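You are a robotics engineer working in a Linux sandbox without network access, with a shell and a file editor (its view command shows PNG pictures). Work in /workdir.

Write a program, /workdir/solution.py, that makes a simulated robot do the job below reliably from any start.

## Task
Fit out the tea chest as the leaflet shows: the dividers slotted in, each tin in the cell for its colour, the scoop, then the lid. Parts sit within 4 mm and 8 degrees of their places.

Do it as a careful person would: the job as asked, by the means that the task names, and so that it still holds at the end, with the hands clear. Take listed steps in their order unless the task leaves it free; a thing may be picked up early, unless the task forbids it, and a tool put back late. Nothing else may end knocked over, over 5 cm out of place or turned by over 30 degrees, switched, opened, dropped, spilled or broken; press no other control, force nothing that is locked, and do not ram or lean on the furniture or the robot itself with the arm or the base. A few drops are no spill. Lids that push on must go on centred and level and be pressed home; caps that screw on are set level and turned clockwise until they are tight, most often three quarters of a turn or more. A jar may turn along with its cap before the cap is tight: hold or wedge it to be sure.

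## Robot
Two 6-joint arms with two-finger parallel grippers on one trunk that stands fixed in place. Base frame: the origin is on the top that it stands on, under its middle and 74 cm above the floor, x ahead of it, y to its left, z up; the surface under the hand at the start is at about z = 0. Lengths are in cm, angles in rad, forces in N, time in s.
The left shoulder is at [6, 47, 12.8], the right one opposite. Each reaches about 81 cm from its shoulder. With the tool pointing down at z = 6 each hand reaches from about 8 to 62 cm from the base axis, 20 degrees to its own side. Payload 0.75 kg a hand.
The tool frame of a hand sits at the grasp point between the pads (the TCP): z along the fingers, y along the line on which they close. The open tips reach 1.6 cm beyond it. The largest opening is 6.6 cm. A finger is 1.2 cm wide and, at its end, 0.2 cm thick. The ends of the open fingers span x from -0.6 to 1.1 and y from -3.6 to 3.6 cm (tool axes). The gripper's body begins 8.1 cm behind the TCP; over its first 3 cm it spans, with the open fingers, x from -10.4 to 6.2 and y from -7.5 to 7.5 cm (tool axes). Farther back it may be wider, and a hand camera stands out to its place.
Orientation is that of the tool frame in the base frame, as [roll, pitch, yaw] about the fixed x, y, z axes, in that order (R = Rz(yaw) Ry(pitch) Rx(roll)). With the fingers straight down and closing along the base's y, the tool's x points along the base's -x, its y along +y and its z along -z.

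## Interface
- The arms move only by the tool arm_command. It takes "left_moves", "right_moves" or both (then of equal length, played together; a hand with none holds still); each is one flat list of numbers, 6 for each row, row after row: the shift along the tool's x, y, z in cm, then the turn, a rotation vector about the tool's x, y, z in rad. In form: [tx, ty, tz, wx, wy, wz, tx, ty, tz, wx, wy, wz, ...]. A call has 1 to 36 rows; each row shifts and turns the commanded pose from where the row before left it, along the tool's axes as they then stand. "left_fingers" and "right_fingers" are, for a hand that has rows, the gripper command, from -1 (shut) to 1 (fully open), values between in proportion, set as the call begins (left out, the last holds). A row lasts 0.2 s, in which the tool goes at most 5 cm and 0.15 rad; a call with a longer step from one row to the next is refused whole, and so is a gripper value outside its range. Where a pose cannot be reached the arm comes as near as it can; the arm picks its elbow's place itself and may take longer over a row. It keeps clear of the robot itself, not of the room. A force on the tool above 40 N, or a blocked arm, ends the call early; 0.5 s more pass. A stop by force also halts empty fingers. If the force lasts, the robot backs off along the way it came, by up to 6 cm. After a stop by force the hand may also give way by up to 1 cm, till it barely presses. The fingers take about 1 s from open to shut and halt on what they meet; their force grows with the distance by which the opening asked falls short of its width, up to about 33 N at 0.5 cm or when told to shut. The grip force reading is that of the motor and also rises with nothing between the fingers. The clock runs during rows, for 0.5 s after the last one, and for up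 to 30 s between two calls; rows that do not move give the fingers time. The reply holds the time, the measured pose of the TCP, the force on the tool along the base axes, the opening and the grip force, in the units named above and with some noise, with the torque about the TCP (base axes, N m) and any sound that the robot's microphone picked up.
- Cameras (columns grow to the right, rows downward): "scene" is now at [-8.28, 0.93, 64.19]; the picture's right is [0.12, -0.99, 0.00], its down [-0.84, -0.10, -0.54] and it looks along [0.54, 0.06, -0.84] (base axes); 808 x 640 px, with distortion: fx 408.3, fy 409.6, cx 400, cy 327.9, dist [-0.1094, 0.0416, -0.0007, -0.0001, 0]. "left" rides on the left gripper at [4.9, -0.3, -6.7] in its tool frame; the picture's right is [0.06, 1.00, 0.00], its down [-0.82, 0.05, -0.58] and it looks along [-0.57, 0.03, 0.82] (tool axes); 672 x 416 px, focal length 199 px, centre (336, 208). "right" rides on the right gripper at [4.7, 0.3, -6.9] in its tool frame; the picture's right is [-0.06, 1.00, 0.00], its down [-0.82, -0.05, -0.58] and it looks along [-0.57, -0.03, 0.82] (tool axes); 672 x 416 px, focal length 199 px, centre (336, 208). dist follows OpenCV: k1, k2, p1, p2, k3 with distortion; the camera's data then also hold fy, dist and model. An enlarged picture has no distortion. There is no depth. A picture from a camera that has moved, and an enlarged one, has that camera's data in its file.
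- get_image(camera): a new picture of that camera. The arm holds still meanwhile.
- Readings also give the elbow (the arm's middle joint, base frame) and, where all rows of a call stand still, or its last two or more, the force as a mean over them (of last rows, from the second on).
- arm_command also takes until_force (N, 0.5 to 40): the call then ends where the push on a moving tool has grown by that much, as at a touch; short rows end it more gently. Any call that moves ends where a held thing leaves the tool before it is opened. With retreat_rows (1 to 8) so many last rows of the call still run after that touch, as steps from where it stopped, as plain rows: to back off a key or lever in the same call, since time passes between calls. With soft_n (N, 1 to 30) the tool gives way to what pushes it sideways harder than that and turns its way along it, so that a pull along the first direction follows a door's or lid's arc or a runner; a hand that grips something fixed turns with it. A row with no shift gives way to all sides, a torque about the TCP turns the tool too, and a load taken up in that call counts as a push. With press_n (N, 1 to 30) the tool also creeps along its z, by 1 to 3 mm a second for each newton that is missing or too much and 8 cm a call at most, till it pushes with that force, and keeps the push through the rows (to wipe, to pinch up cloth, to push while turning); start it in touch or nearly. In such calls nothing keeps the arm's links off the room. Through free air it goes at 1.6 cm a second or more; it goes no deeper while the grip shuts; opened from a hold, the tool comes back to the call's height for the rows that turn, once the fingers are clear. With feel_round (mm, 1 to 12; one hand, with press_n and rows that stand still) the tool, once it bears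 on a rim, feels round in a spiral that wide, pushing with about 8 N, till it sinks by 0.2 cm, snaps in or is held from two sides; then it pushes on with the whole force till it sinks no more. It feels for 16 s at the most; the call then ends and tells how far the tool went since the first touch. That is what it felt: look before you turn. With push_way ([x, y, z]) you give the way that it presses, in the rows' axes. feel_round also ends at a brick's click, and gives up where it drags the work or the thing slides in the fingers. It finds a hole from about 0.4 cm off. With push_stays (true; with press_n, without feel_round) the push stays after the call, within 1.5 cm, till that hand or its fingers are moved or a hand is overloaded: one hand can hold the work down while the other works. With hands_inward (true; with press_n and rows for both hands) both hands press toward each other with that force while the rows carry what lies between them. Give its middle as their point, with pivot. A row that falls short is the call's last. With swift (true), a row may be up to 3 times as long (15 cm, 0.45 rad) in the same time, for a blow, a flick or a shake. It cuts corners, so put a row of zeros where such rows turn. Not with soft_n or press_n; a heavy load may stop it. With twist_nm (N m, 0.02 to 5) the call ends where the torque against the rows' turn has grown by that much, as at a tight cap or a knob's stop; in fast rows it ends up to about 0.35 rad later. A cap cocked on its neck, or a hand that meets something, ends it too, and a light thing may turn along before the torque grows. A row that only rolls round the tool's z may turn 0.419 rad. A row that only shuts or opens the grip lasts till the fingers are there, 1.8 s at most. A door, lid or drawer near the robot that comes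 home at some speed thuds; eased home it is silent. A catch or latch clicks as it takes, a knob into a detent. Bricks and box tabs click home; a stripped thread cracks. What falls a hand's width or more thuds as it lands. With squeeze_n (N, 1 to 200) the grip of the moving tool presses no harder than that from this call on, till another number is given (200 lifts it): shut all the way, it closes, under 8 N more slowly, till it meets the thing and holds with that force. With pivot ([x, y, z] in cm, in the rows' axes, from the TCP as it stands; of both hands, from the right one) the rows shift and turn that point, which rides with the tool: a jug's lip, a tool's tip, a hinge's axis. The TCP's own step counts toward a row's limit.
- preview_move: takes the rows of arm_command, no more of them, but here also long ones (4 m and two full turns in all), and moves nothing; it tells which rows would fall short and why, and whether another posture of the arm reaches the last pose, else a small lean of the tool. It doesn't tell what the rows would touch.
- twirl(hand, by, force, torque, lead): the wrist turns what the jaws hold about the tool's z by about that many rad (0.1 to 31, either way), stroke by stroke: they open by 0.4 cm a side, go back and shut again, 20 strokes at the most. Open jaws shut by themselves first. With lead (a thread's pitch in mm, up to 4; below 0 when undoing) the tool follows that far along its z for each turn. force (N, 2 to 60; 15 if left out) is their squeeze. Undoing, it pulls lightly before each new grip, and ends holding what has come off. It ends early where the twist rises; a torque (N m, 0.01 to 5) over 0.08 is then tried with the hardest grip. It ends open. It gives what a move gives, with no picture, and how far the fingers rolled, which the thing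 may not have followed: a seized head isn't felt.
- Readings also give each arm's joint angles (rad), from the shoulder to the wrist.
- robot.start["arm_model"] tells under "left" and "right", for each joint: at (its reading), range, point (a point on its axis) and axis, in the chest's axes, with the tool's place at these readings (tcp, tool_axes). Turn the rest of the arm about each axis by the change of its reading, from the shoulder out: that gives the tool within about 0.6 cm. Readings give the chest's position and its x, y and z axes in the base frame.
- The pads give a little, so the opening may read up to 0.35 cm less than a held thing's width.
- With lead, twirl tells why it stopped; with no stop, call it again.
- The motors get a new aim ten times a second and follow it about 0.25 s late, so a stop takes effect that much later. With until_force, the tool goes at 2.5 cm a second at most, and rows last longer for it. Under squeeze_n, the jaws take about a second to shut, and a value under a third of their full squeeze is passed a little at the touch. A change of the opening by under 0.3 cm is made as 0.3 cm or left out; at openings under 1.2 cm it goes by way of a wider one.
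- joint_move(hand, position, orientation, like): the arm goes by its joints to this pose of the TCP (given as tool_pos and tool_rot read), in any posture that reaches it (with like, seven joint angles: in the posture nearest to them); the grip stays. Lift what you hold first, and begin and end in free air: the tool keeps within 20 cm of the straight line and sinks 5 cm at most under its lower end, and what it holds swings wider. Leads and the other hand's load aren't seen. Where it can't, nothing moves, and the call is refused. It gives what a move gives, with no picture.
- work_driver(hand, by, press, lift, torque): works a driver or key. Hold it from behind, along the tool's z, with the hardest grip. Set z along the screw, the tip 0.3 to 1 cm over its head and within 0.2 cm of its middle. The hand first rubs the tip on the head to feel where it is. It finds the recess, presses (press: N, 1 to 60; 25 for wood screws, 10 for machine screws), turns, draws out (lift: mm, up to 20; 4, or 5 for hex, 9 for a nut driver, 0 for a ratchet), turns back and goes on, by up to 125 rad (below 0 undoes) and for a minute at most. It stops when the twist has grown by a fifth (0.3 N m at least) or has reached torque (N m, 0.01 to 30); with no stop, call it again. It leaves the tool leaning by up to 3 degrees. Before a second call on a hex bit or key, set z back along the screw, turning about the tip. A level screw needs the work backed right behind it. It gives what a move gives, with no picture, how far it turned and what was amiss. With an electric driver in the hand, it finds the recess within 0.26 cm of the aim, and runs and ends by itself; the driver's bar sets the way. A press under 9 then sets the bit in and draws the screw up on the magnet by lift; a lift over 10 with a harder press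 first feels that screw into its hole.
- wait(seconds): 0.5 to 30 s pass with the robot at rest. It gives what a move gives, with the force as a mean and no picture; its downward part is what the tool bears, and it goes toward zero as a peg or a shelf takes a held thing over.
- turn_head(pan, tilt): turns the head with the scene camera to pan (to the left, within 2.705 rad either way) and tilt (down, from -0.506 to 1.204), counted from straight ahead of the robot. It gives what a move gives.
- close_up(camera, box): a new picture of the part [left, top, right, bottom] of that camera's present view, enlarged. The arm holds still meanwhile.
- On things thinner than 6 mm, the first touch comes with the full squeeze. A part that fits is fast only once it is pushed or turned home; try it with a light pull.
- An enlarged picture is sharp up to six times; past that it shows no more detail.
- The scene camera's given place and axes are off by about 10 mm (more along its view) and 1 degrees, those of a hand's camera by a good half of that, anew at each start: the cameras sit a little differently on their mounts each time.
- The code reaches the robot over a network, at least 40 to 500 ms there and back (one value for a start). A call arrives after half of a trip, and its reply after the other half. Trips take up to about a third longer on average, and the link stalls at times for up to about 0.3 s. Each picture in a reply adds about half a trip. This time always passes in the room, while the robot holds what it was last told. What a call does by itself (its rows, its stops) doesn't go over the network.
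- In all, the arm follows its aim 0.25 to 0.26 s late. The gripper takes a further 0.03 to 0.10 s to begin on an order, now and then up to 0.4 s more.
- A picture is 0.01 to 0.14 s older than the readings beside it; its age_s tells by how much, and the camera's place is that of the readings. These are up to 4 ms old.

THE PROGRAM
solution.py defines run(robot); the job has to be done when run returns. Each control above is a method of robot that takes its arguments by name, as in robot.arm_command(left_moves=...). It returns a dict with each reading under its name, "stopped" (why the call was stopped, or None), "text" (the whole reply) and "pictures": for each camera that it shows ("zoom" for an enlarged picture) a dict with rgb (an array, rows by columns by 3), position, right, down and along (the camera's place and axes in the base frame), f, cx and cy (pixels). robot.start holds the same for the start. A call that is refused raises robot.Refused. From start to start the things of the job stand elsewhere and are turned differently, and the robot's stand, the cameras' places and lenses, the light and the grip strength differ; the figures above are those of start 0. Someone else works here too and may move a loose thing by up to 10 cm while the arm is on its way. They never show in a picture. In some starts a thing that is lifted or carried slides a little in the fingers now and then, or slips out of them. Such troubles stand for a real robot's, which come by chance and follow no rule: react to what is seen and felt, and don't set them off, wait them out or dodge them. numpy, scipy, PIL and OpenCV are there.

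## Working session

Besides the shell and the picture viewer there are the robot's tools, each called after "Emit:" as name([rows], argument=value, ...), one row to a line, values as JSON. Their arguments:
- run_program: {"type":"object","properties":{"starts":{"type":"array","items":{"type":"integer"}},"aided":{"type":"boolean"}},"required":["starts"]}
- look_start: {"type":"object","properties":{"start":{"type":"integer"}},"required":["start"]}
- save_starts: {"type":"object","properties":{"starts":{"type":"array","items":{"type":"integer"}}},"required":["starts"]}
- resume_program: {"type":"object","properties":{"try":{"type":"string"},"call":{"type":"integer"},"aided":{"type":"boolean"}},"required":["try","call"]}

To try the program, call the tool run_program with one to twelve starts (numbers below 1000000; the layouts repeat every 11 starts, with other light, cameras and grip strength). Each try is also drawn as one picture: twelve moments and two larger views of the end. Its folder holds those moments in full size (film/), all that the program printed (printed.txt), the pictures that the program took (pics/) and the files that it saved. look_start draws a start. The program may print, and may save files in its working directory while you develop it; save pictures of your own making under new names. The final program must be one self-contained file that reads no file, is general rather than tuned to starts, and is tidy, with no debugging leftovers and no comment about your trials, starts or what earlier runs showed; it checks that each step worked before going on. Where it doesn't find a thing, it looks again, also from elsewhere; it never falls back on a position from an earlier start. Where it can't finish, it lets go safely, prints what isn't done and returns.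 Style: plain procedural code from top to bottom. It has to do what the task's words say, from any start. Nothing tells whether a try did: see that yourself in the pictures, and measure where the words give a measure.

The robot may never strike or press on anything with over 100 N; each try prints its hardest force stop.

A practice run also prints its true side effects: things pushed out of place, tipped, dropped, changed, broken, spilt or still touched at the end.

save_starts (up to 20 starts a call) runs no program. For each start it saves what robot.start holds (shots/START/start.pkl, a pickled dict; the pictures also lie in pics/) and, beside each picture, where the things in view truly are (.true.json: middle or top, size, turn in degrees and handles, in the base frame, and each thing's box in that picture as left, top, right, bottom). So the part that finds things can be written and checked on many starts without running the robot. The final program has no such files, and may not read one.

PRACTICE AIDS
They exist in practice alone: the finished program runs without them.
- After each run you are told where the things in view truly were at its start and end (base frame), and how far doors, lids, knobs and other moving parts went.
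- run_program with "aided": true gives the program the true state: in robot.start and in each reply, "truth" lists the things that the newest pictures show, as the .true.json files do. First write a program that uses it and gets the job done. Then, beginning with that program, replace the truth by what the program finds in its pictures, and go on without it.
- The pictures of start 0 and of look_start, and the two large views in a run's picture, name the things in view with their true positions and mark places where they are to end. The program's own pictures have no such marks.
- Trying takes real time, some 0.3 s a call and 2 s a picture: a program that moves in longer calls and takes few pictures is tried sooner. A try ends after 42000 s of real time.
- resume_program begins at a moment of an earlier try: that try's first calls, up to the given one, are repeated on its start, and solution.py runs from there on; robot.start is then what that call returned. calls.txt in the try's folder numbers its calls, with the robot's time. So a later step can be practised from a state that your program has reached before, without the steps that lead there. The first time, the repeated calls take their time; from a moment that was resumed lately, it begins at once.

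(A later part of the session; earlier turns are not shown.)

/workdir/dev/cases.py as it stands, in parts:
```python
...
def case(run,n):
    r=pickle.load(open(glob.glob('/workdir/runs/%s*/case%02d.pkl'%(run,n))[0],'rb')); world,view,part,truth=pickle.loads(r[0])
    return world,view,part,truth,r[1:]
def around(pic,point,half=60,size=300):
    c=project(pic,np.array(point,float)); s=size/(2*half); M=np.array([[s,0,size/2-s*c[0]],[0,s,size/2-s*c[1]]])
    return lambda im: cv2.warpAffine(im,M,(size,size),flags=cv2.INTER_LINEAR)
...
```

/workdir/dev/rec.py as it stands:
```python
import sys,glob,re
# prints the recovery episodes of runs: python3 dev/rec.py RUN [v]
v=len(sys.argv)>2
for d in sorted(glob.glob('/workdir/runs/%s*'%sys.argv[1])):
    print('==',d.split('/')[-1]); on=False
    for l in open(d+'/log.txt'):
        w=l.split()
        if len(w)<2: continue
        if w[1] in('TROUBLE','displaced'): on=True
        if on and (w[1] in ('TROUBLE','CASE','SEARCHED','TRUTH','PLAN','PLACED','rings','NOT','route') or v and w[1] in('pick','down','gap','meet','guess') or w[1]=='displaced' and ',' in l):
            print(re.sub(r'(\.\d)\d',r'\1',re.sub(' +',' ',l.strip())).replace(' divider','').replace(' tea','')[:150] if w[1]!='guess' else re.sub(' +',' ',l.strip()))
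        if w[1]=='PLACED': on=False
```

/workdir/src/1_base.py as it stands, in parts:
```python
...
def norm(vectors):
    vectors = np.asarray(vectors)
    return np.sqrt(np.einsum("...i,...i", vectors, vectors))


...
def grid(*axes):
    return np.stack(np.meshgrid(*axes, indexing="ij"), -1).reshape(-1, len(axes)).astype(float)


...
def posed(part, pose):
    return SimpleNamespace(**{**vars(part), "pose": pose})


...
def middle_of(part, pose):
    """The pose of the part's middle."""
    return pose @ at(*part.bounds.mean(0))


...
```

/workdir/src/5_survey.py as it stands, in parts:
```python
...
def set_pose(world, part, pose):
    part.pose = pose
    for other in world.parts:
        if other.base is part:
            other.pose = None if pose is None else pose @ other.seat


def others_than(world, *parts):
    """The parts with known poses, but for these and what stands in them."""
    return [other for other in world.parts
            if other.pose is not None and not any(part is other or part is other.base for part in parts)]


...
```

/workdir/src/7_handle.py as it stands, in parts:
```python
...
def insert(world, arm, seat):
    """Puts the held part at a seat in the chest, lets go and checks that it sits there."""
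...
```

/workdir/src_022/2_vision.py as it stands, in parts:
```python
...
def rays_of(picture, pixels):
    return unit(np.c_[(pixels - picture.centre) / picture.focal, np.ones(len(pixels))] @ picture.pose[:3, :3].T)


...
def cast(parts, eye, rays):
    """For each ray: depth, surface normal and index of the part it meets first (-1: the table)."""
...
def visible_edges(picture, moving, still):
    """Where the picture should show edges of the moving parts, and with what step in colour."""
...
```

Emit:
run_program(starts=[38,39,41,42], aided=true)

```text
start 38: the program ran to its end; ended at 588 s after 410 calls; force stops 0; side effects: none; picture: runs/025_start38/film.png
truly, at the start (base frame, cm): short divider middle [41.4, -13.3, 2.9], turned 22.0 degrees; short divider middle [43.0, -17.4, 2.9], turned 22.0 degrees; short divider middle [44.7, -21.5, 2.9], turned 22.0 degrees; short divider middle [46.3, -25.5, 2.9], turned 22.0 degrees; long divider middle [44.5, 12.1, 2.9], turned -102.0 degrees; black tea tin middle [28.9, 51.0, 3.1], turned 69.0 degrees; green tea tin middle [52.2, 41.2, 3.1], turned 28.0 degrees; red tea tin middle [45.9, 29.5, 3.1], turned 122.0 degrees; yellow tea tin middle [38.2, 29.8, 3.1], turned -77.0 degrees; blue tea tin middle [11.2, 15.7, 3.1], turned -139.0 degrees; white tea tin middle [29.3, 35.9, 3.1], turned -55.0 degrees; purple tea tin middle [21.2, 50.0, 3.1], turned -98.0 degrees; orange tea tin middle [44.3, 41.7, 3.1], turned 83.0 degrees; tea scoop middle [43.6, -3.2, 1.0], turned -93.0 degrees; chest lid middle [19.7, -22.3, 2.7], turned 81.0 degrees; tea chest middle [30.5, 10.0, 3.0], turned -90.0 degrees
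truly, at the end (base frame, cm): short divider middle [30.5, 2.1, 1.2], turned 43.0 degrees; short divider middle [30.5, 7.5, 2.7], turned 0.0 degrees; short divider middle [30.6, 12.7, 2.7], turned 0.0 degrees; short divider middle [30.6, 17.8, 2.7], turned 0.0 degrees; long divider middle [44.5, 12.1, 2.9], turned -102.0 degrees; black tea tin middle [28.9, 51.0, 3.1], turned 69.0 degrees; green tea tin middle [52.2, 41.2, 3.1], turned 28.0 degrees; red tea tin middle [45.9, 29.5, 3.1], turned 122.0 degrees; yellow tea tin middle [38.2, 29.8, 3.1], turned -77.0 degrees; blue tea tin middle [11.2, 15.7, 3.1], turned -139.0 degrees; white tea tin middle [29.3, 35.9, 3.1], turned -55.0 degrees; purple tea tin middle [21.2, 50.0, 3.1], turned -98.0 degrees; orange tea tin middle [44.3, 41.7, 3.1], turned 83.0 degrees; tea scoop middle [43.6, -3.2, 1.0], turned -93.0 degrees; chest lid middle [19.7, -22.3, 2.7], turned 81.0 degrees; divider stand middle [43.7, -19.8, 1.2], turned -69.0 degrees
trying again: scripted drop of the short divider in travel
the short divider has slipped out of the fingers
trying again: scripted drop of the short divider in travel
the short divider has slipped out of the fingers
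trying again: the short divider is not where it was
trying again: the fingers met something beside the short divider
trying again: the fingers missed the short divider
trying again: the fingers met something beside the short divider
giving up: the short divider could not be put in its place
not in place: short divider, long divider, yellow tin, red tin, green tin, black tin, orange tin, purple tin, white tin, blue tin, scoop, lid

start 39: the program ran to its end; ended at 587 s after 422 calls; force stops 0; side effects: none; picture: runs/025_start39/film.png
truly, at the start (base frame, cm): short divider middle [43.7, -23.5, 2.9], turned 7.0 degrees; short divider middle [44.2, -27.9, 2.9], turned 7.0 degrees; short divider middle [44.7, -32.3, 2.9], turned 7.0 degrees; short divider middle [45.2, -36.7, 2.9], turned 7.0 degrees; long divider middle [46.0, 1.6, 2.9], turned -83.0 degrees; black tea tin middle [30.7, 35.8, 3.1], turned -98.0 degrees; green tea tin middle [20.3, 36.4, 3.1], turned -31.0 degrees; red tea tin middle [32.2, 25.3, 3.1], turned 126.0 degrees; yellow tea tin middle [58.5, 21.6, 3.1], turned 169.0 degrees; blue tea tin middle [43.4, 27.0, 3.1], turned 85.0 degrees; white tea tin middle [45.8, 19.0, 3.1], turned -131.0 degrees; purple tea tin middle [18.0, 8.8, 3.1], turned -180.0 degrees; orange tea tin middle [41.3, 45.5, 3.1], turned -65.0 degrees; tea scoop middle [45.2, -14.1, 1.0], turned -82.0 degrees; chest lid middle [22.6, -24.4, 2.7], turned 1.0 degrees; tea chest middle [30.5, 0.0, 3.0], turned -90.0 degrees
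truly, at the end (base frame, cm): short divider middle [30.5, 7.8, 2.7], turned 0.0 degrees; short divider middle [41.7, -0.6, 2.6], turned -144.0 degrees; short divider middle [30.6, 2.5, 2.7], turned 0.0 degrees; short divider middle [30.5, -7.8, 2.7], turned 0.0 degrees; long divider middle [46.1, 1.6, 2.9], turned -83.0 degrees; black tea tin middle [30.7, 35.8, 3.1], turned -98.0 degrees; green tea tin middle [20.3, 36.4, 3.1], turned -31.0 degrees; red tea tin middle [32.2, 25.3, 3.1], turned 126.0 degrees; yellow tea tin middle [58.5, 21.6, 3.1], turned 169.0 degrees; blue tea tin middle [43.4, 27.0, 3.1], turned 85.0 degrees; white tea tin middle [45.8, 19.0, 3.1], turned -131.0 degrees; purple tea tin middle [18.0, 8.8, 3.1], turned -180.0 degrees; orange tea tin middle [41.3, 45.5, 3.1], turned -65.0 degrees; tea scoop middle [45.2, -14.1, 1.0], turned -82.0 degrees; chest lid middle [22.6, -24.4, 2.7], turned 1.0 degrees; divider stand middle [44.4, -30.5, 1.2], turned -84.0 degrees
trying again: scripted drop of the short divider in travel
the short divider has slipped out of the fingers
trying again: the fingers missed the short divider
trying again: the fingers missed the short divider
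trying again: the fingers missed the short divider
trying again: the short divider is not where it was
trying again: the fingers met something beside the short divider
trying again: the short divider is not where it was
trying again: the fingers met something beside the short divider
trying again: the fingers missed the short divider
giving up: the short divider could not be put in its place
not in place: short divider, long divider, yellow tin, red tin, green tin, black tin, orange tin, purple tin, white tin, blue tin, scoop, lid

start 41: the program ran to its end; ended at 854 s after 594 calls; force stops 0; side effects: none; picture: runs/025_start41/film.png
truly, at the start (base frame, cm): short divider middle [42.5, -28.9, 2.9], turned -14.0 degrees; short divider middle [41.4, -33.2, 2.9], turned -14.0 degrees; short divider middle [40.4, -37.5, 2.9], turned -14.0 degrees; short divider middle [39.4, -41.7, 2.9], turned -14.0 degrees; long divider middle [42.4, -2.2, 2.9], turned -98.0 degrees; black tea tin middle [48.7, 24.3, 3.1], turned 62.0 degrees; green tea tin middle [26.5, 41.5, 3.1], turned -97.0 degrees; red tea tin middle [11.0, 7.0, 3.1], turned -66.0 degrees; yellow tea tin middle [35.5, 17.3, 3.1], turned 39.0 degrees; blue tea tin middle [6.2, 28.4, 3.1], turned -76.0 degrees; white tea tin middle [37.0, 27.9, 3.1], turned 166.0 degrees; purple tea tin middle [23.0, 19.2, 3.1], turned 75.0 degrees; orange tea tin middle [10.0, 21.1, 3.1], turned -175.0 degrees; tea scoop middle [38.0, -19.6, 1.0], turned -107.0 degrees; chest lid middle [17.9, -27.7, 2.7], turned -1.0 degrees; tea chest middle [25.5, -5.0, 3.0], turned -90.0 degrees
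truly, at the end (base frame, cm): short divider middle [25.5, -13.3, 2.7], turned -1.0 degrees; short divider middle [25.7, -4.7, 3.2], turned -1.0 degrees; short divider middle [25.5, -2.8, 2.7], turned -1.0 degrees; short divider middle [25.6, 2.3, 2.7], turned 0.0 degrees; long divider middle [42.4, -2.2, 2.9], turned -98.0 degrees; black tea tin middle [48.7, 24.3, 3.1], turned 62.0 degrees; green tea tin middle [26.5, 41.5, 3.1], turned -97.0 degrees; red tea tin middle [11.0, 7.0, 3.1], turned -66.0 degrees; yellow tea tin middle [35.5, 17.3, 3.1], turned 39.0 degrees; blue tea tin middle [6.2, 28.4, 3.1], turned -76.0 degrees; white tea tin middle [37.0, 27.9, 3.1], turned 166.0 degrees; purple tea tin middle [23.0, 19.2, 3.1], turned 75.0 degrees; orange tea tin middle [10.0, 21.1, 3.1], turned -175.0 degrees; tea scoop middle [38.0, -19.6, 1.0], turned -107.0 degrees; chest lid middle [17.9, -27.7, 2.7], turned -1.0 degrees; divider stand middle [40.8, -35.5, 1.2], turned -104.0 degrees
trying again: scripted drop of the short divider in mouth
trying again: stopped (right hand): the held thing left the tool; the commanded pose is now the measured one
the short divider has slipped out of the fingers
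trying again: scripted drop of the short divider in travel
the short divider has slipped out of the fingers
trying again: the fingers missed the short divider
trying again: the short divider is not where it was
trying again: no hand can take the short divider to its place
trying again: the short divider is not to be seen
trying again: the short divider is not where it was
trying again: the short divider is not where it was
trying again: the short divider is not where it was
giving up: the short divider could not be put in its place
not in place: short divider, long divider, yellow tin, red tin, green tin, black tin, orange tin, purple tin, white tin, blue tin, scoop, lid

start 42: the program ran to its end; ended at 1096 s after 683 calls; force stops 0; side effects: none; picture: runs/025_start42/film.png
truly, at the start (base frame, cm): short divider middle [41.6, -22.6, 2.9], turned -1.0 degrees; short divider middle [41.5, -27.0, 2.9], turned -1.0 degrees; short divider middle [41.4, -31.4, 2.9], turned -1.0 degrees; short divider middle [41.4, -35.8, 2.9], turned -1.0 degrees; long divider middle [46.5, 2.8, 2.9], turned -65.0 degrees; black tea tin middle [35.2, 39.9, 3.1], turned 53.0 degrees; green tea tin middle [20.3, 26.2, 3.1], turned -113.0 degrees; red tea tin middle [42.8, 29.9, 3.1], turned -86.0 degrees; yellow tea tin middle [31.0, 31.7, 3.1], turned 136.0 degrees; blue tea tin middle [48.5, 17.3, 3.1], turned -178.0 degrees; white tea tin middle [50.9, 25.1, 3.1], turned 23.0 degrees; purple tea tin middle [27.3, 47.8, 3.1], turned -48.0 degrees; orange tea tin middle [11.1, 31.4, 3.1], turned 126.0 degrees; tea scoop middle [45.8, -14.8, 1.0], turned -95.0 degrees; chest lid middle [17.7, -25.1, 2.7], turned 170.0 degrees; tea chest middle [30.5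, 0.0, 3.0], turned -90.0 degrees
truly, at the end (base frame, cm): short divider middle [30.5, 7.8, 2.7], turned 0.0 degrees; short divider middle [30.5, 2.6, 2.7], turned 0.0 degrees; short divider middle [30.5, -2.6, 2.7], turned -180.0 degrees; short divider middle [30.6, -7.8, 2.7], turned 0.0 degrees; long divider middle [30.5, 2.2, 2.7], turned -90.0 degrees; black tea tin middle [33.1, 10.5, 4.1], turned 23.0 degrees; green tea tin middle [33.1, 5.3, 4.1], turned -99.0 degrees; red tea tin middle [33.3, 0.1, 4.1], turned -100.0 degrees; yellow tea tin middle [33.1, -5.2, 4.1], turned -13.0 degrees; blue tea tin middle [48.5, 17.3, 3.1], turned -178.0 degrees; white tea tin middle [38.7, 9.5, 2.2], turned 177.0 degrees; purple tea tin middle [27.9, 0.0, 4.1], turned -92.0 degrees; orange tea tin middle [27.9, -5.1, 4.1], turned 144.0 degrees; tea scoop middle [42.7, -18.4, 1.0], turned -84.0 degrees; chest lid middle [17.7, -25.1, 2.7], turned 170.0 degrees; divider stand middle [41.4, -29.6, 1.2], turned -92.0 degrees
trying again: scripted drop of the short divider in hover
the short divider has slipped out of the fingers
trying again: scripted drop of the short divider in hover
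the short divider has slipped out of the fingers
trying again: scripted drop of the long divider in mouth
the long divider has slipped out of the fingers
trying again: scripted drop of the yellow tin in travel
the yellow tin has slipped out of the fingers
trying again: scripted drop of the orange tin in travel
the orange tin has slipped out of the fingers
trying again: scripted drop of the white tin in travel
the white tin has slipped out of the fingers
trying again: no hand can take the white tin to its place
trying again: no hand can take the white tin to its place
trying again: no hand can take the white tin to its place
trying again: no hand can take the white tin to its place
giving up: the white tin could not be put in its place
not in place: white tin, blue tin, scoop, lid
```

```bash
cd /workdir && python3 dev/rec.py 025 v | grep -v guess | cut -c1-135 | awk '/^==/{n++} n<=2'
```

```text
== 025_start38
195 TROUBLE scripted drop of the short in travel
202 CASE 1 short [('(42.6 -15.1 3.9 | -120.1 -0.3 -157.4)', 0.8)]
219 SEARCHED short (43.9 -14.9 2.2 | -63.6 0.3 21.7) askew None
219 TRUTH short [43.1, -17.5, 2.9] 22.0 0
219 TRUTH short [43.6, -14.6, 2.1] 22.0 65
219 PLAN short right HANDOVER cost 3.4 hold (4.5 -1.6 1.7 | 90.0 0.0 180.0) 5.2 to (0.0 2.6 1.0 | 0.0 0.0 0.0) 1.1s
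234 pick error [ 0.0 -0.2 0.1 ] [ 0.0 0.2 -0.2] at [ 44.5 -16.2] dz 0.2
237 pick error [-0.0 -0.0 0.0] [-0.1 -0.2 0.0] at [ 44.4 -16.2] dz 0.2
239 down error [0.0 0.1 0.4] [-0.0 0.0 -0.0] force [0.2, 0.1, 1.6]
240 gap 3.3 force 33.1 grip (4.4 -1.7 0.9 | 89.8 0.0 -179.9)
253 meet (-0.2 -0.1 0.4 | 0.2 0.9 5.9) miss (-0.0 0.2 0.0 | -0.3 0.0 0.3)
254 meet (-0.3 -0.2 0.4 | 0.5 1.1 5.3) miss (0.0 0.1 0.0 | -0.1 -0.1 -0.2)
256 meet (-0.3 -0.2 0.5 | 0.0 1.1 5.8) miss (0.0 0.1 0.0 | -0.5 -0.0 0.2)
257 gap 0.2 force 33.3 grip (-0.2 0.0 3.6 | -180.0 -19.1 179.8)
288 PLACED short q 0.8 (-0.0 0.0 0.0 | -0.4 0.1 0.0)
377 TROUBLE scripted drop of the short in travel
385 CASE 2 short [('(31.2 0.5 5.1 | 17.6 -15.5 -163.6)', 0.6)]
404 SEARCHED short (31.0 4.0 4.4 | 12.2 -11.7 -160.2) askew None
404 TRUTH short [30.6, 2.0, 3.2] 27.0 99
404 PLAN short left cost 0.5 hold (1.2 -0.0 3.4 | 180.0 9.7 -0.0) 2.6 to (0.0 -7.8 1.0 | 0.0 0.0 -180.0) 0.2s
418 TROUBLE the short is not where it was
427 CASE 3 short [('(30.9 0.3 5.4 | -172.8 -14.2 -162.9)', 0.6)]
446 SEARCHED short (31.1 -0.1 4.1 | -163.7 -2.5 -159.8) askew None
446 TRUTH short [30.6, 2.0, 3.2] 27.0 99
446 PLAN short right HANDOVER cost 1.1 hold (-1.6 0.0 0.3 | 0.0 -22.5 0.0) 2.2 to (0.0 -7.8 1.0 | 0.0 0.0 -180.0) 1.5s
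464 pick error [ 0.0 -0.1 0.2] [-2.2 -0.0 -1.3] at [31.2 0.3] dz -0.1
467 pick error [ 0.1 -0.1 0.3] [-3.0 0.1 0.4] at [31.1 0.3] dz -0.1
470 pick error [-0.0 -0.1 0.1] [-1.5 0.1 0.1 ] at [31.1 0.5 ] dz -0.1
472 down error [-0.4 0.0 -1.4 ] [-0.6 -1.5 0.1] force [-1.9, 4.6, 14.3]
472 TROUBLE the fingers met something beside the short
484 CASE 4 short [('(31.1 0.4 5.2 | 161.1 15.1 17.0)', 0.6)]
503 SEARCHED short (31.0 4.0 4.3 | -167.3 -11.4 -159.9) askew None
503 TRUTH short [30.6, 2.0, 3.2] 27.0 99
503 PLAN short left HANDOVER cost 0.7 hold (-1.1 0.0 0.6 | 0.0 45.0 180.0) 2.2 to (0.0 -7.8 1.0 | 0.0 0.0 -180.0) 1.2s
519 pick error [-0.1 0.0 0.1] [ 1.8 -0.2 0.9] at [31.2 4.5 ] dz 0.2
521 down error [ 0. -0.0 -0.0] [ 0.3 0.0 -0.0] force [0.8, -0.7, 2.0]
522 gap 0.0 force 25.4 grip (-0.2 0.1 -1.4 | 0.3 45.0 -179.8)
526 TROUBLE the fingers missed the short
535 CASE 5 short [('(30.6 2.6 3.5 | 96.4 18.7 34.4)', 1.0)]
553 SEARCHED short (31.0 1.8 1.2 | 89.6 -0.0 -137.4) askew None
553 TRUTH short [30.5, 2.1, 1.2] 43.0 90
553 PLAN short left HANDOVER cost 5.0 hold (-2.2 1.6 1.7 | -90.0 0.0 180.0) 5.2 to (0.0 -7.8 1.0 | 0.0 0.0 -180.0) 4.4s
574 pick error [ 0.1 -0.0 0.1] [ 0.3 -0.0 -0.1] at [32.2 0.6] dz 0.3
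576 down error [-0.6 0.0 0.0] [-0.3 -0.2 0.8] force [-3.1, -0.5, 6.1]
576 TROUBLE the fingers met something beside the short
== 025_start39
155 TROUBLE scripted drop of the short in travel
163 CASE 1 short [('(43.2 -31.0 3.5 | -172.7 8.4 0.9)', 0.7)]
179 SEARCHED short (44.0 -32.2 2.9 | -0.2 -0.2 -173.4) askew None
179 TRUTH short [44.7, -32.5, 2.9] 6.0 0
179 PLAN short right cost 0.4 hold (1.2 -0.0 3.4 | 180.0 9.7 -0.0) 2.6 to (0.0 2.6 1.0 | 0.0 0.0 -180.0) 0.3s
194 pick error [ 0.0 -0.0 0.1 ] [ 0.2 0.0 -0.0] at [ 44.0 -32.2] dz 0.1
196 down error [-0.0 -0.0 0.0] [0.3 0.1 0.2] force [0.8, 0.2, 1.3]
197 gap 0.3 force 23.0 grip (-0.6 0.0 3.4 | -179.9 9.6 -0.2)
228 PLACED short q 0.8 (-0.0 0.0 -0.0 | -0.4 -0.4 -0.1)
253 TROUBLE the fingers missed the short
262 PLAN short right cost 0.4 hold (-1.2 0.0 3.4 | 180.0 9.7 180.0) 2.6 to (0.0 -2.6 1.0 | 0.0 0.0 0.0) 0.2s
273 pick error [0.0 0.0 0.1 ] [ 0.1 0.0 -0.1] at [ 43.9 -32.5] dz -0.1
274 down error [ 0.0 -0.0 0.0] [0.2 0.1 0.1] force [1.0, 0.0, 0.8]
275 gap 0.0 force 18.5 grip (-0.6 0.1 3.5 | -179.7 -9.7 179.7)
279 TROUBLE the fingers missed the short
288 PLAN short right cost 0.4 hold (-1.2 0.0 3.4 | 180.0 9.7 180.0) 2.6 to (0.0 -2.6 1.0 | 0.0 0.0 0.0) 0.2s
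298 pick error [ 0.0 -0.0 0.0] [ 0.2 0.1 -0.0] at [ 43.9 -32.5] dz -0.0
300 down error [-0.0 -0.0 0.0] [0.3 0.2 0.2] force [0.9, 0.6, 1.5]
301 gap 0.0 force 17.6 grip (-0.6 -0.0 3.5 | 179.9 -9.5 179.9)
304 TROUBLE the fingers missed the short
313 CASE 2 short [('(41.4 -29.7 3.0 | 73.5 -3.1 97.6)', 0.0)]
313 CASE 3 short [('(67.1 52.3 5.4 | 125.4 -89.4 -14.3)', 1.0)]
313 CASE 4 short [('(67.4 53.1 5.4 | -113.7 90.0 0.0)', 0.9)]
313 CASE 5 short [('(62.8 53.1 5.4 | -76.5 90.0 0.0)', 0.8)]
313 CASE 6 short [('(61.1 68.4 1.7 | 0.3 0.2 176.1)', 1.2)]
313 SEARCHED short (56.3 68.7 1.7 | 180.0 0.0 -1.2) None
313 TROUBLE postponed short
313 CASE 7 short [('(42.3 -29.7 3.0 | 97.5 4.8 -95.7)', 0.0)]
313 CASE 8 short [('(67.2 52.1 5.4 | 90.2 89.3 -137.1)', 1.0)]
313 CASE 9 short [('(67.7 53.2 5.4 | 23.1 89.5 135.7)', 0.9)]
313 CASE 10 short [('(62.7 53.1 5.4 | -76.7 90.0 0.0)', 0.8)]
313 CASE 11 short [('(60.8 68.4 1.7 | 179.4 -0.4 -4.7)', 1.2)]
313 SEARCHED short (61.1 68.4 1.7 | 180.0 0.0 -2.9) None
313 PLAN short right cost 0.4 hold (-1.2 0.0 3.4 | 180.0 9.7 180.0) 2.6 to (0.0 -7.8 1.0 | 0.0 0.0 0.0) 0.2s
379 pick error [ 0.0 -0.0 0.0] [ 0.2 0.0 -0.2] at [ 44.4 -36.9] dz -0.0
380 down error [-0.0 -0. 0.0] [0.0 0.1 0.0] force [1.0, 0.1, 1.3]
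382 gap 0.3 force 22.8 grip (-0.6 0.0 3.4 | -179.9 -9.6 179.9)
418 PLACED short q 0.8 (-0.0 -0.0 0.0 | -0.2 0.2 -0.0)
426 CASE 12 short [('(66.4 55.5 1.7 | 0.0 0.0 -146.0)', 0.4)]
426 SEARCHED short (66.1 55.5 1.7 | 0.0 0.0 -147.4) None
426 PLAN short left cost 0.5 hold (1.4 -0.0 3.4 | 180.0 18.9 -0.0) 2.6 to (0.0 -2.6 1.0 | 0.0 0.0 -180.0) 0.2s
440 TROUBLE the short is not where it was
451 CASE 13 short [('(62.7 51.3 5.4 | -136.6 90.0 0.0)', 0.9)]
451 SEARCHED short (61.9 51.8 5.3 | 66.4 90.0 0.0) None
451 PLAN short left HANDOVER cost 0.4 hold (-5.3 -0.3 1.7 | -90.0 0.0 -67.5) 5.2 to (0.0 -2.6 1.0 | 0.0 0.0 -180.0) 0.9s
466 pick error [0.0 0.1 0.1] [-0.0 -0.0 -0.1] at [61.7 51.7] dz 0.0
469 pick error [0.0 0.0 0.0] [0.1 0.0 0.0] at [61.7 51.6] dz 0.0
470 down error [-0.8 -0.0 -1.1] [ 0.3 -1.6 0.1] force [-1.5, -0.8, 14.3]
470 TROUBLE the fingers met something beside the short
478 CASE 14 short [('(67.1 53.3 1.7 | -180.0 0.0 -125.0)', 0.7)]
478 SEARCHED short (65.9 53.8 1.7 | -180.0 0.0 -120.9) None
478 PLAN short left HANDOVER cost 1.0 hold (-3.4 0.0 0.6 | 0.0 -45.0 0.0) 2.2 to (0.0 -2.6 1.0 | 0.0 0.0 -180.0) 0.8s
496 TROUBLE the short is not where it was
509 CASE 15 short [('(65.4 50.3 5.4 | -111.8 90.0 0.0)', 1.1)]
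509 SEARCHED short (64.8 50.5 5.3 | -111.7 90.0 0.0) None
509 PLAN short left HANDOVER cost 0.4 hold (-5.3 0.3 1.7 | 90.0 0.0 67.5) 5.2 to (0.0 -2.6 1.0 | 0.0 0.0 -180.0) 0.9s
525 pick error [0.1 0.1 0.0] [-0.2 0.1 -0.0] at [65.8 48.5] dz 0.3
527 pick error [ 0.0 -0.0 -0.0] [-0.0 0.0 -0.0] at [65.8 48.5] dz 0.5
528 down error [-1.2 -0.0 -1.8] [ 0.4 -2.4 -0.0] force [-3.0, -0.9, 17.2]
528 TROUBLE the fingers met something beside the short
537 CASE 16 short [('(30.0 2.4 7.8 | -2.4 61.4 0.4)', 0.3)]
555 SEARCHED short (31.1 2.8 6.3 | -176.3 69.0 3.0) askew None
555 PLAN short right HANDOVER cost 0.4 hold (-5.3 0.3 1.7 | 90.0 0.0 67.5) 5.2 to (0.0 -2.6 1.0 | 0.0 0.0 -180.0) 1.4s
572 pick error [-0.0 -0.0 -0.0] [-0.8 0.4 -2.1 ] at [32.5 2.2] dz -0.0
574 down error [-0.0 0.1 -0.0] [-0.0 0.1 0.2] force [-0.2, 0.6, 1.9]
576 gap 0.0 force 16.9 grip (1.6 -1.8 4.9 | -89.7 -67.6 -0.6)
579 TROUBLE the fingers missed the short
```

```bash
cd /workdir && python3 dev/rec.py 025 v | grep -v "guess\|meet\|pick error" | cut -c1-135 | awk '/^==/{n++} n>2' | awk '/start42/{p=1} !p || $1>850 || /==/'
```

```text
== 025_start41
133 TROUBLE scripted drop of the short in mouth
144 TRUTH short [42.5, -28.9, 2.9] -14.0 0
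144 TRUTH short [41.4, -33.2, 2.9] -14.0 0
144 TRUTH short [40.4, -37.5, 2.9] -14.0 0
144 TRUTH short [31.2, -44.4, 26.0] 86.0 0
164 TROUBLE stopped (right hand): the held thing left the tool; the commanded pose is now the measured one
172 CASE 1 short [('(24.7 2.8 4.8 | 178.2 -23.0 -179.6)', 0.7)]
193 SEARCHED short (24.4 2.8 4.8 | -0.8 -25.7 -179.1) askew None
193 TRUTH short [24.3, 2.9, 4.8] 1.0 26
193 PLAN short left cost 0.4 hold (1.2 -0.0 3.4 | 180.0 9.7 -0.0) 2.6 to (0.0 7.8 1.0 | 0.0 0.0 -180.0) 0.2s
213 down error [ 0.1 -0.0 0.0] [-0.0 0.2 0.2] force [0.6, -1.5, 1.2]
214 gap 0.3 force 33.2 grip (-0.6 0.0 3.4 | -179.9 9.5 -0.2)
249 PLACED short q 0.9 (0.0 0.0 0.0 | -0.4 0.1 0.0)
403 TROUBLE scripted drop of the short in travel
411 CASE 2 short [('(25.7 -4.6 5.3 | 90.0 0.0 -4.2)', 0.9)]
430 SEARCHED short (25.9 -4.7 3.3 | 91.2 -22.1 -4.2) askew None
430 TRUTH short [25.9, -4.6, 3.3] -4.0 91
430 TRUTH short [25.6, -2.4, 2.7] 0.0 0
430 PLAN short right HANDOVER cost 2.3 hold (2.8 0.6 1.7 | -90.0 0.0 135.0) 5.2 to (0.0 -2.6 1.0 | 0.0 0.0 0.0) 3.3s
452 down error [-0.0 0.0 -0.0] [-0.0 -0.2 0.3] force [1.5, 1.9, 1.0]
458 gap 3.7 force 32.5 grip (1.5 1.5 2.4 | -90.4 44.9 179.8)
462 TROUBLE the fingers missed the short
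471 CASE 3 short [('(27.1 -12.1 1.3 | 90.0 0.0 87.1)', 0.3)]
491 CASE 4 short [('(60.2 71.0 1.7 | 179.4 -0.1 -41.5)', 1.1)]
491 CASE 5 short [('(63.9 47.6 5.4 | -110.2 90.0 0.0)', 0.9)]
491 CASE 6 short [('(67.5 44.3 1.6 | 25.2 0.2 128.2)', 0.9)]
491 CASE 7 short [('(56.9 63.0 1.7 | 179.6 0.0 -2.6)', 1.2)]
491 SEARCHED short (57.2 63.3 1.7 | 180.0 0.0 -0.5) None
491 PLAN short left HANDOVER cost 1.0 hold (3.9 0.0 0.3 | 0.0 -22.5 180.0) 2.2 to (0.0 -2.6 1.0 | 0.0 0.0 0.0) 0.8s
530 TROUBLE the short is not where it was
540 CASE 8 short [('(65.0 52.5 1.8 | 10.0 0.9 -152.4)', 0.7)]
540 CASE 9 short [('(60.1 71.1 1.7 | 0.0 0.0 -42.3)', 1.1)]
540 CASE 10 short [('(63.7 47.5 5.4 | -112.0 90.0 0.0)', 0.9)]
540 CASE 11 short [('(67.3 44.3 1.7 | 23.7 -1.1 127.9)', 0.9)]
540 CASE 12 short [('(57.1 62.9 1.7 | 0.0 0.0 177.1)', 1.2)]
540 TRUTH short [42.4, -29.0, 2.9] -14.0 0
540 TRUTH short [25.7, -4.7, 3.2] -1.0 90
540 TRUTH short [25.5, -2.8, 2.7] -1.0 0
540 TRUTH short [25.6, 2.3, 2.7] -1.0 0
540 TROUBLE postponed short
540 CASE 13 short [('(25.2 -12.0 1.5 | 83.1 0.5 86.2)', 0.3)]
599 SEARCHED short (23.7 -12.9 0.9 | 90.5 -0.3 87.4) askew None
599 PLAN short right cost 0.4 hold (1.2 -0.0 3.4 | 180.0 9.7 -0.0) 2.6 to (0.0 -7.8 1.0 | 0.0 0.0 -180.0) 0.1s
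616 down error [-0.1 -0.0 0. ] [0.2 0. 0.3] force [0.3, -0.2, 1.3]
618 gap 0.3 force 32.6 grip (-0.4 0.1 3.5 | 179.7 9.8 -0.4)
668 PLACED short q 0.8 (0.0 0.0 0.0 | -0.1 -0.1 -0.1)
676 TROUBLE no hand can take the short to its place
688 CASE 14 short [('(39.1 -35.4 3.5 | -68.4 -15.9 161.0)', 0.6)]
706 CASE 15 short [('(60.2 71.0 1.7 | 0.7 0.0 140.1)', 1.1)]
706 CASE 16 short [('(63.8 47.6 5.4 | -111.8 90.0 0.0)', 0.9)]
706 CASE 17 short [('(67.7 44.2 1.6 | -24.9 -0.4 -52.5)', 0.9)]
706 CASE 18 short [('(57.3 63.2 1.7 | 179.6 -0.5 -0.5)', 1.2)]
706 TRUTH short [25.5, -13.3, 2.7] -1.0 0
706 TRUTH short [25.7, -4.7, 3.2] -1.0 90
706 TRUTH short [25.5, -2.8, 2.7] -1.0 0
706 TRUTH short [25.6, 2.3, 2.7] 0.0 0
706 TROUBLE the short is not to be seen
742 CASE 19 short [('(66.9 54.0 1.9 | 177.1 -2.5 -151.5)', 0.6)]
742 SEARCHED short (65.4 53.2 1.7 | 180.0 0.0 -148.8) None
742 PLAN short left HANDOVER cost 1.0 hold (-1.6 0.0 0.3 | 0.0 -22.5 0.0) 2.2 to (0.0 -2.6 1.0 | 0.0 0.0 -180.0) 0.8s
760 TROUBLE the short is not where it was
772 CASE 20 short [('(65.6 53.2 1.7 | 0.0 0.0 29.7)', 0.6)]
772 SEARCHED short (65.2 53.0 1.7 | 0.0 0.0 31.1) None
772 PLAN short left cost 0.8 hold (-1.4 0.0 3.4 | 180.0 18.9 180.0) 2.6 to (0.0 -2.6 1.0 | 0.0 0.0 0.0) 0.2s
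790 TROUBLE the short is not where it was
801 CASE 21 short [('(58.8 46.1 5.4 | -65.9 -90.0 0.0)', 0.5)]
801 CASE 22 short [('(60.1 70.9 1.7 | 180.0 0.0 -42.0)', 1.1)]
801 CASE 23 short [('(63.4 48.1 5.4 | 140.1 -90.0 0.0)', 0.9)]
801 CASE 24 short [('(65.9 45.5 0.3 | 90.0 0.0 165.7)', 0.8)]
801 CASE 25 short [('(58.4 63.1 1.7 | 180.0 0.0 0.9)', 1.2)]
801 SEARCHED short (57.1 62.9 1.7 | 0.0 0.0 -0.8) None
801 PLAN short left cost 0.8 hold (-1.4 0.0 3.4 | 180.0 18.9 180.0) 2.6 to (0.0 -2.6 1.0 | 0.0 0.0 0.0) 0.2s
844 TROUBLE the short is not where it was
== 025_start42
869 TROUBLE scripted drop of the white tin in travel
876 CASE 7 white tin [('(38.6 9.6 2.2 | -86.0 -90.0 0.0)', 0.6)]
892 rings [0.8 0.0] axis [ 0.0 -1. -0. ]
892 SEARCHED white tin (38.4 9.5 2.2 | -90.0 90.0 -178.8) None
892 TRUTH white tin [38.7, 9.5, 2.2] 177.0 89
892 TROUBLE no hand can take the white tin to its place
931 CASE 8 white tin [('(38.6 9.7 2.2 | -90.0 0.0 -175.8)', 0.6)]
947 rings [0. 0.8] axis [-0.0 1. 0. ]
947 SEARCHED white tin (38.4 9.5 2.2 | -90.0 90.0 -178.6) None
947 TRUTH white tin [38.7, 9.5, 2.2] 177.0 89
947 TROUBLE no hand can take the white tin to its place
986 CASE 9 white tin [('(38.6 9.7 2.2 | 86.0 90.0 0.0)', 0.6)]
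1002 rings [0.8 0. ] axis [ 0.0 -1. -0. ]
1002 SEARCHED white tin (38.4 9.5 2.2 | -90.0 90.0 -178.3) None
1002 TRUTH white tin [38.7, 9.5, 2.2] 177.0 89
1002 TROUBLE no hand can take the white tin to its place
1041 CASE 10 white tin [('(38.5 9.7 2.2 | 90.0 0.0 3.3)', 0.6)]
1057 rings [0. 0.8] axis [-0.0 1. 0. ]
1057 SEARCHED white tin (38.5 9.5 2.2 | -90.0 90.0 -178.5) None
1057 TRUTH white tin [38.7, 9.5, 2.2] 177.0 89
1057 TROUBLE no hand can take the white tin to its place
```

```bash
cd /workdir && cat > dev/v1.py <<'E'
import sys; sys.path.insert(0,'/workdir/dev')
from cases import *
out=[]
for a in sys.argv[1:]:
    run,n,k=a.split(':'); w,v,p,t,rest=case(run,int(n)); print(run,n,[(x['centre'],x['yaw'],x['tilt']) for x in t])
    pics,pose,ch=rest; pic=pics[int(k)]
    im=pic.rgb.copy()
    for e in [visible_edges(pic,[posed(p,pose)],others_than(w,p))]:
        for q in e.pixels: cv2.circle(im,(int(q[0]),int(q[1])),1,(255,0,0),-1)
    m=middle_of(p,pose)[:3,3]; half=9*pic.focal/norm(m-pic.pose[:3,3])
    out.append(around(pic,m,half,320)(im))
while len(out)%3: out.append(0*out[0])
cv2.imwrite('/tmp/v.png',np.vstack([np.hstack(out[i:i+3]) for i in range(0,len(out),3)])[...,::-1])
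E
python3 dev/v1.py 025_start38:2:0 025_start38:2:1 025_start38:2:2 025_start41:3:0 025_start41:3:1 025_start41:3:2
```

```text
025_start38 2 [([30.6, 2.0, 3.2], 27.0, 99), ([30.5, 7.4, 2.7], 0.0, 0), ([30.5, 12.7, 2.7], 0.0, 0), ([30.6, 17.8, 2.7], 0.0, 0)]
025_start38 2 [([30.6, 2.0, 3.2], 27.0, 99), ([30.5, 7.4, 2.7], 0.0, 0), ([30.5, 12.7, 2.7], 0.0, 0), ([30.6, 17.8, 2.7], 0.0, 0)]
025_start38 2 [([30.6, 2.0, 3.2], 27.0, 99), ([30.5, 7.4, 2.7], 0.0, 0), ([30.5, 12.7, 2.7], 0.0, 0), ([30.6, 17.8, 2.7], 0.0, 0)]
025_start41 3 [([42.4, -29.0, 2.9], -14.0, 0), ([25.7, -4.7, 3.2], -1.0, 90), ([25.5, -2.8, 2.7], -1.0, 0), ([25.6, 2.3, 2.7], -1.0, 0)]
025_start41 3 [([42.4, -29.0, 2.9], -14.0, 0), ([25.7, -4.7, 3.2], -1.0, 90), ([25.5, -2.8, 2.7], -1.0, 0), ([25.6, 2.3, 2.7], -1.0, 0)]
025_start41 3 [([42.4, -29.0, 2.9], -14.0, 0), ([25.7, -4.7, 3.2], -1.0, 90), ([25.5, -2.8, 2.7], -1.0, 0), ([25.6, 2.3, 2.7], -1.0, 0)]
```

View /tmp/v.png

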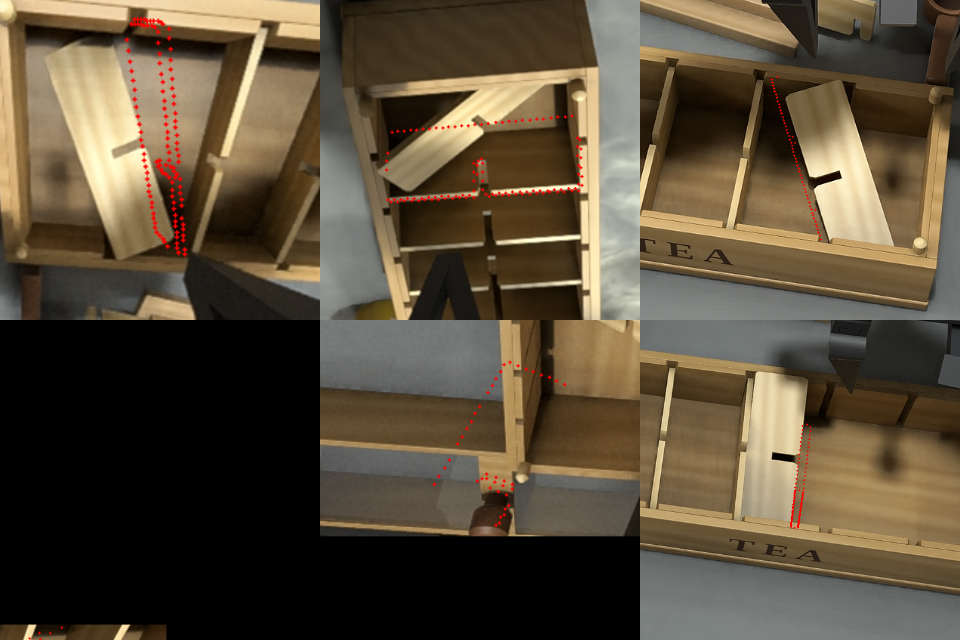

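```bash
cd /workdir && cat > dev/t_hue.py <<'E'
import sys; sys.path.insert(0,'/workdir/dev')
from cases import *
for a in sys.argv[1:]:
    run,n=a.split(':'); w,v,p,t,rest=case(run,int(n)); pics,pose,ch=rest; set_pose(w,w.chest,ch)
    parts=[posed(p,pose)]+others_than(w,p)
    for pic in pics:
        rays=rays_of(pic,grid(*map(np.arange,pic.blind.shape))[:,::-1]); d,nrm,own=cast(parts,pic.pose[:3,3],rays)
        own=own.reshape(pic.blind.shape); s=''
        def show(tag,m):
            m=cv2.erode((m&(pic.blind==0)).astype(np.uint8),np.ones((5,5)))>0
            if m.sum()<30: return ''
            q=np.percentile(pic.tones[m],[10,50,90],axis=0)
            return ' %s L%.2f r%.2f/%.2f/%.2f b%.2f/%.2f/%.2f'%(tag,q[1,0],*q[:,1],*q[:,2])
        s+=show('DIV',own==0)
        for i,o in enumerate(parts):
            if o.kind in('chest','stand'): s+=show(o.kind[:2],own==i)
        print(a[4:],s)
E
python3 dev/t_hue.py 025_start41:1 025_start41:2 025_start38:1 025_start38:5 024_start40:2 024_start37:1 025_start42:1 025_start42:2
```

```text
start41:1  DIV L5.33 r0.11/0.13/0.15 b-0.35/-0.32/-0.29 ch L4.96 r0.14/0.20/0.31 b-0.56/-0.39/-0.25
start41:1  DIV L4.30 r0.23/0.27/0.31 b-0.61/-0.53/-0.45 ch L4.70 r0.17/0.20/0.32 b-0.56/-0.38/-0.33
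start41:1  DIV L5.10 r0.10/0.12/0.13 b-0.36/-0.33/-0.29 ch L4.72 r0.16/0.19/0.27 b-0.51/-0.39/-0.35
start41:2  DIV L5.03 r0.11/0.13/0.17 b-0.38/-0.30/-0.27 ch L4.73 r0.15/0.20/0.32 b-0.58/-0.37/-0.26 st L4.64 r0.13/0.16/0.21 b-0.38/-0.31/-0.26
start41:2  DIV L4.79 r0.13/0.15/0.18 b-0.40/-0.36/-0.32 ch L4.34 r0.18/0.21/0.29 b-0.53/-0.43/-0.38 st L4.32 r0.12/0.15/0.23 b-0.40/-0.29/-0.25
start41:2  DIV L5.13 r0.07/0.09/0.13 b-0.30/-0.22/-0.18 ch L4.52 r0.16/0.19/0.28 b-0.55/-0.39/-0.34
start38:1  DIV L4.94 r0.13/0.15/0.16 b-0.41/-0.37/-0.33 ch L4.03 r0.15/0.17/0.21 b-0.38/-0.29/-0.24 st L4.87 r0.12/0.14/0.20 b-0.40/-0.28/-0.21
start38:1  DIV L4.75 r0.12/0.13/0.14 b-0.34/-0.30/-0.27 ch L4.72 r0.18/0.22/0.29 b-0.57/-0.45/-0.39 st L4.59 r0.13/0.16/0.21 b-0.40/-0.32/-0.26
start38:1  DIV L4.89 r0.14/0.15/0.18 b-0.41/-0.37/-0.34 st L4.47 r0.13/0.17/0.22 b-0.40/-0.31/-0.27
start38:5  DIV L5.31 r0.07/0.10/0.14 b-0.33/-0.25/-0.21 ch L4.64 r0.12/0.20/0.33 b-0.62/-0.36/-0.22 st L5.15 r0.13/0.14/0.17 b-0.35/-0.29/-0.26
start38:5  DIV L4.84 r0.09/0.12/0.22 b-0.48/-0.32/-0.27 ch L4.03 r0.13/0.20/0.26 b-0.50/-0.39/-0.25 st L5.20 r0.10/0.13/0.15 b-0.29/-0.25/-0.19
start38:5  DIV L5.11 r0.10/0.13/0.19 b-0.42/-0.32/-0.27 ch L4.46 r0.18/0.21/0.32 b-0.62/-0.41/-0.36
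start40:2  DIV L5.18 r0.10/0.13/0.16 b-0.37/-0.32/-0.28 ch L4.67 r0.14/0.20/0.32 b-0.56/-0.35/-0.25
start40:2  DIV L4.92 r0.07/0.09/0.15 b-0.40/-0.31/-0.26 ch L4.09 r0.12/0.15/0.23 b-0.49/-0.36/-0.29 st L4.38 r0.08/0.10/0.19 b-0.37/-0.25/-0.20
start40:2  DIV L5.13 r0.10/0.12/0.16 b-0.38/-0.33/-0.28 ch L4.59 r0.15/0.18/0.26 b-0.51/-0.37/-0.32 st L4.64 r-0.01/0.12/0.13 b-0.26/-0.24/-0.04
start37:1  DIV L5.34 r0.12/0.15/0.19 b-0.37/-0.28/-0.24 ch L4.56 r0.18/0.25/0.38 b-0.63/-0.39/-0.26 st L5.00 r0.19/0.20/0.22 b-0.35/-0.32/-0.30
start37:1  DIV L3.87 r0.37/0.42/0.45 b-0.77/-0.70/-0.61 ch L3.86 r0.22/0.34/0.41 b-0.63/-0.49/-0.26 st L4.40 r0.23/0.29/0.42 b-0.61/-0.40/-0.31
start37:1  DIV L4.96 r0.14/0.16/0.20 b-0.43/-0.39/-0.33 ch L4.24 r0.20/0.24/0.34 b-0.62/-0.46/-0.39
start42:1  ch L4.93 r0.09/0.14/0.23 b-0.47/-0.31/-0.19 st L4.88 r0.09/0.10/0.16 b-0.33/-0.25/-0.21
start42:1  DIV L4.03 r0.23/0.27/0.29 b-0.56/-0.50/-0.43 ch L4.57 r0.12/0.18/0.29 b-0.51/-0.33/-0.22
start42:1  DIV L4.98 r0.04/0.06/0.17 b-0.44/-0.26/-0.22 ch L4.53 r0.11/0.14/0.21 b-0.48/-0.36/-0.32
start42:2  DIV L5.14 r0.11/0.13/0.16 b-0.37/-0.31/-0.27 ch L4.52 r0.14/0.20/0.31 b-0.55/-0.36/-0.25 st L4.64 r0.09/0.13/0.17 b-0.30/-0.24/-0.16
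start42:2  DIV L4.95 r0.08/0.10/0.13 b-0.35/-0.30/-0.26 ch L4.41 r0.14/0.18/0.24 b-0.48/-0.41/-0.34 st L4.28 r0.07/0.10/0.16 b-0.34/-0.24/-0.20
start42:2  DIV L4.94 r0.06/0.08/0.16 b-0.42/-0.32/-0.27 ch L4.40 r0.11/0.14/0.23 b-0.51/-0.36/-0.31
```

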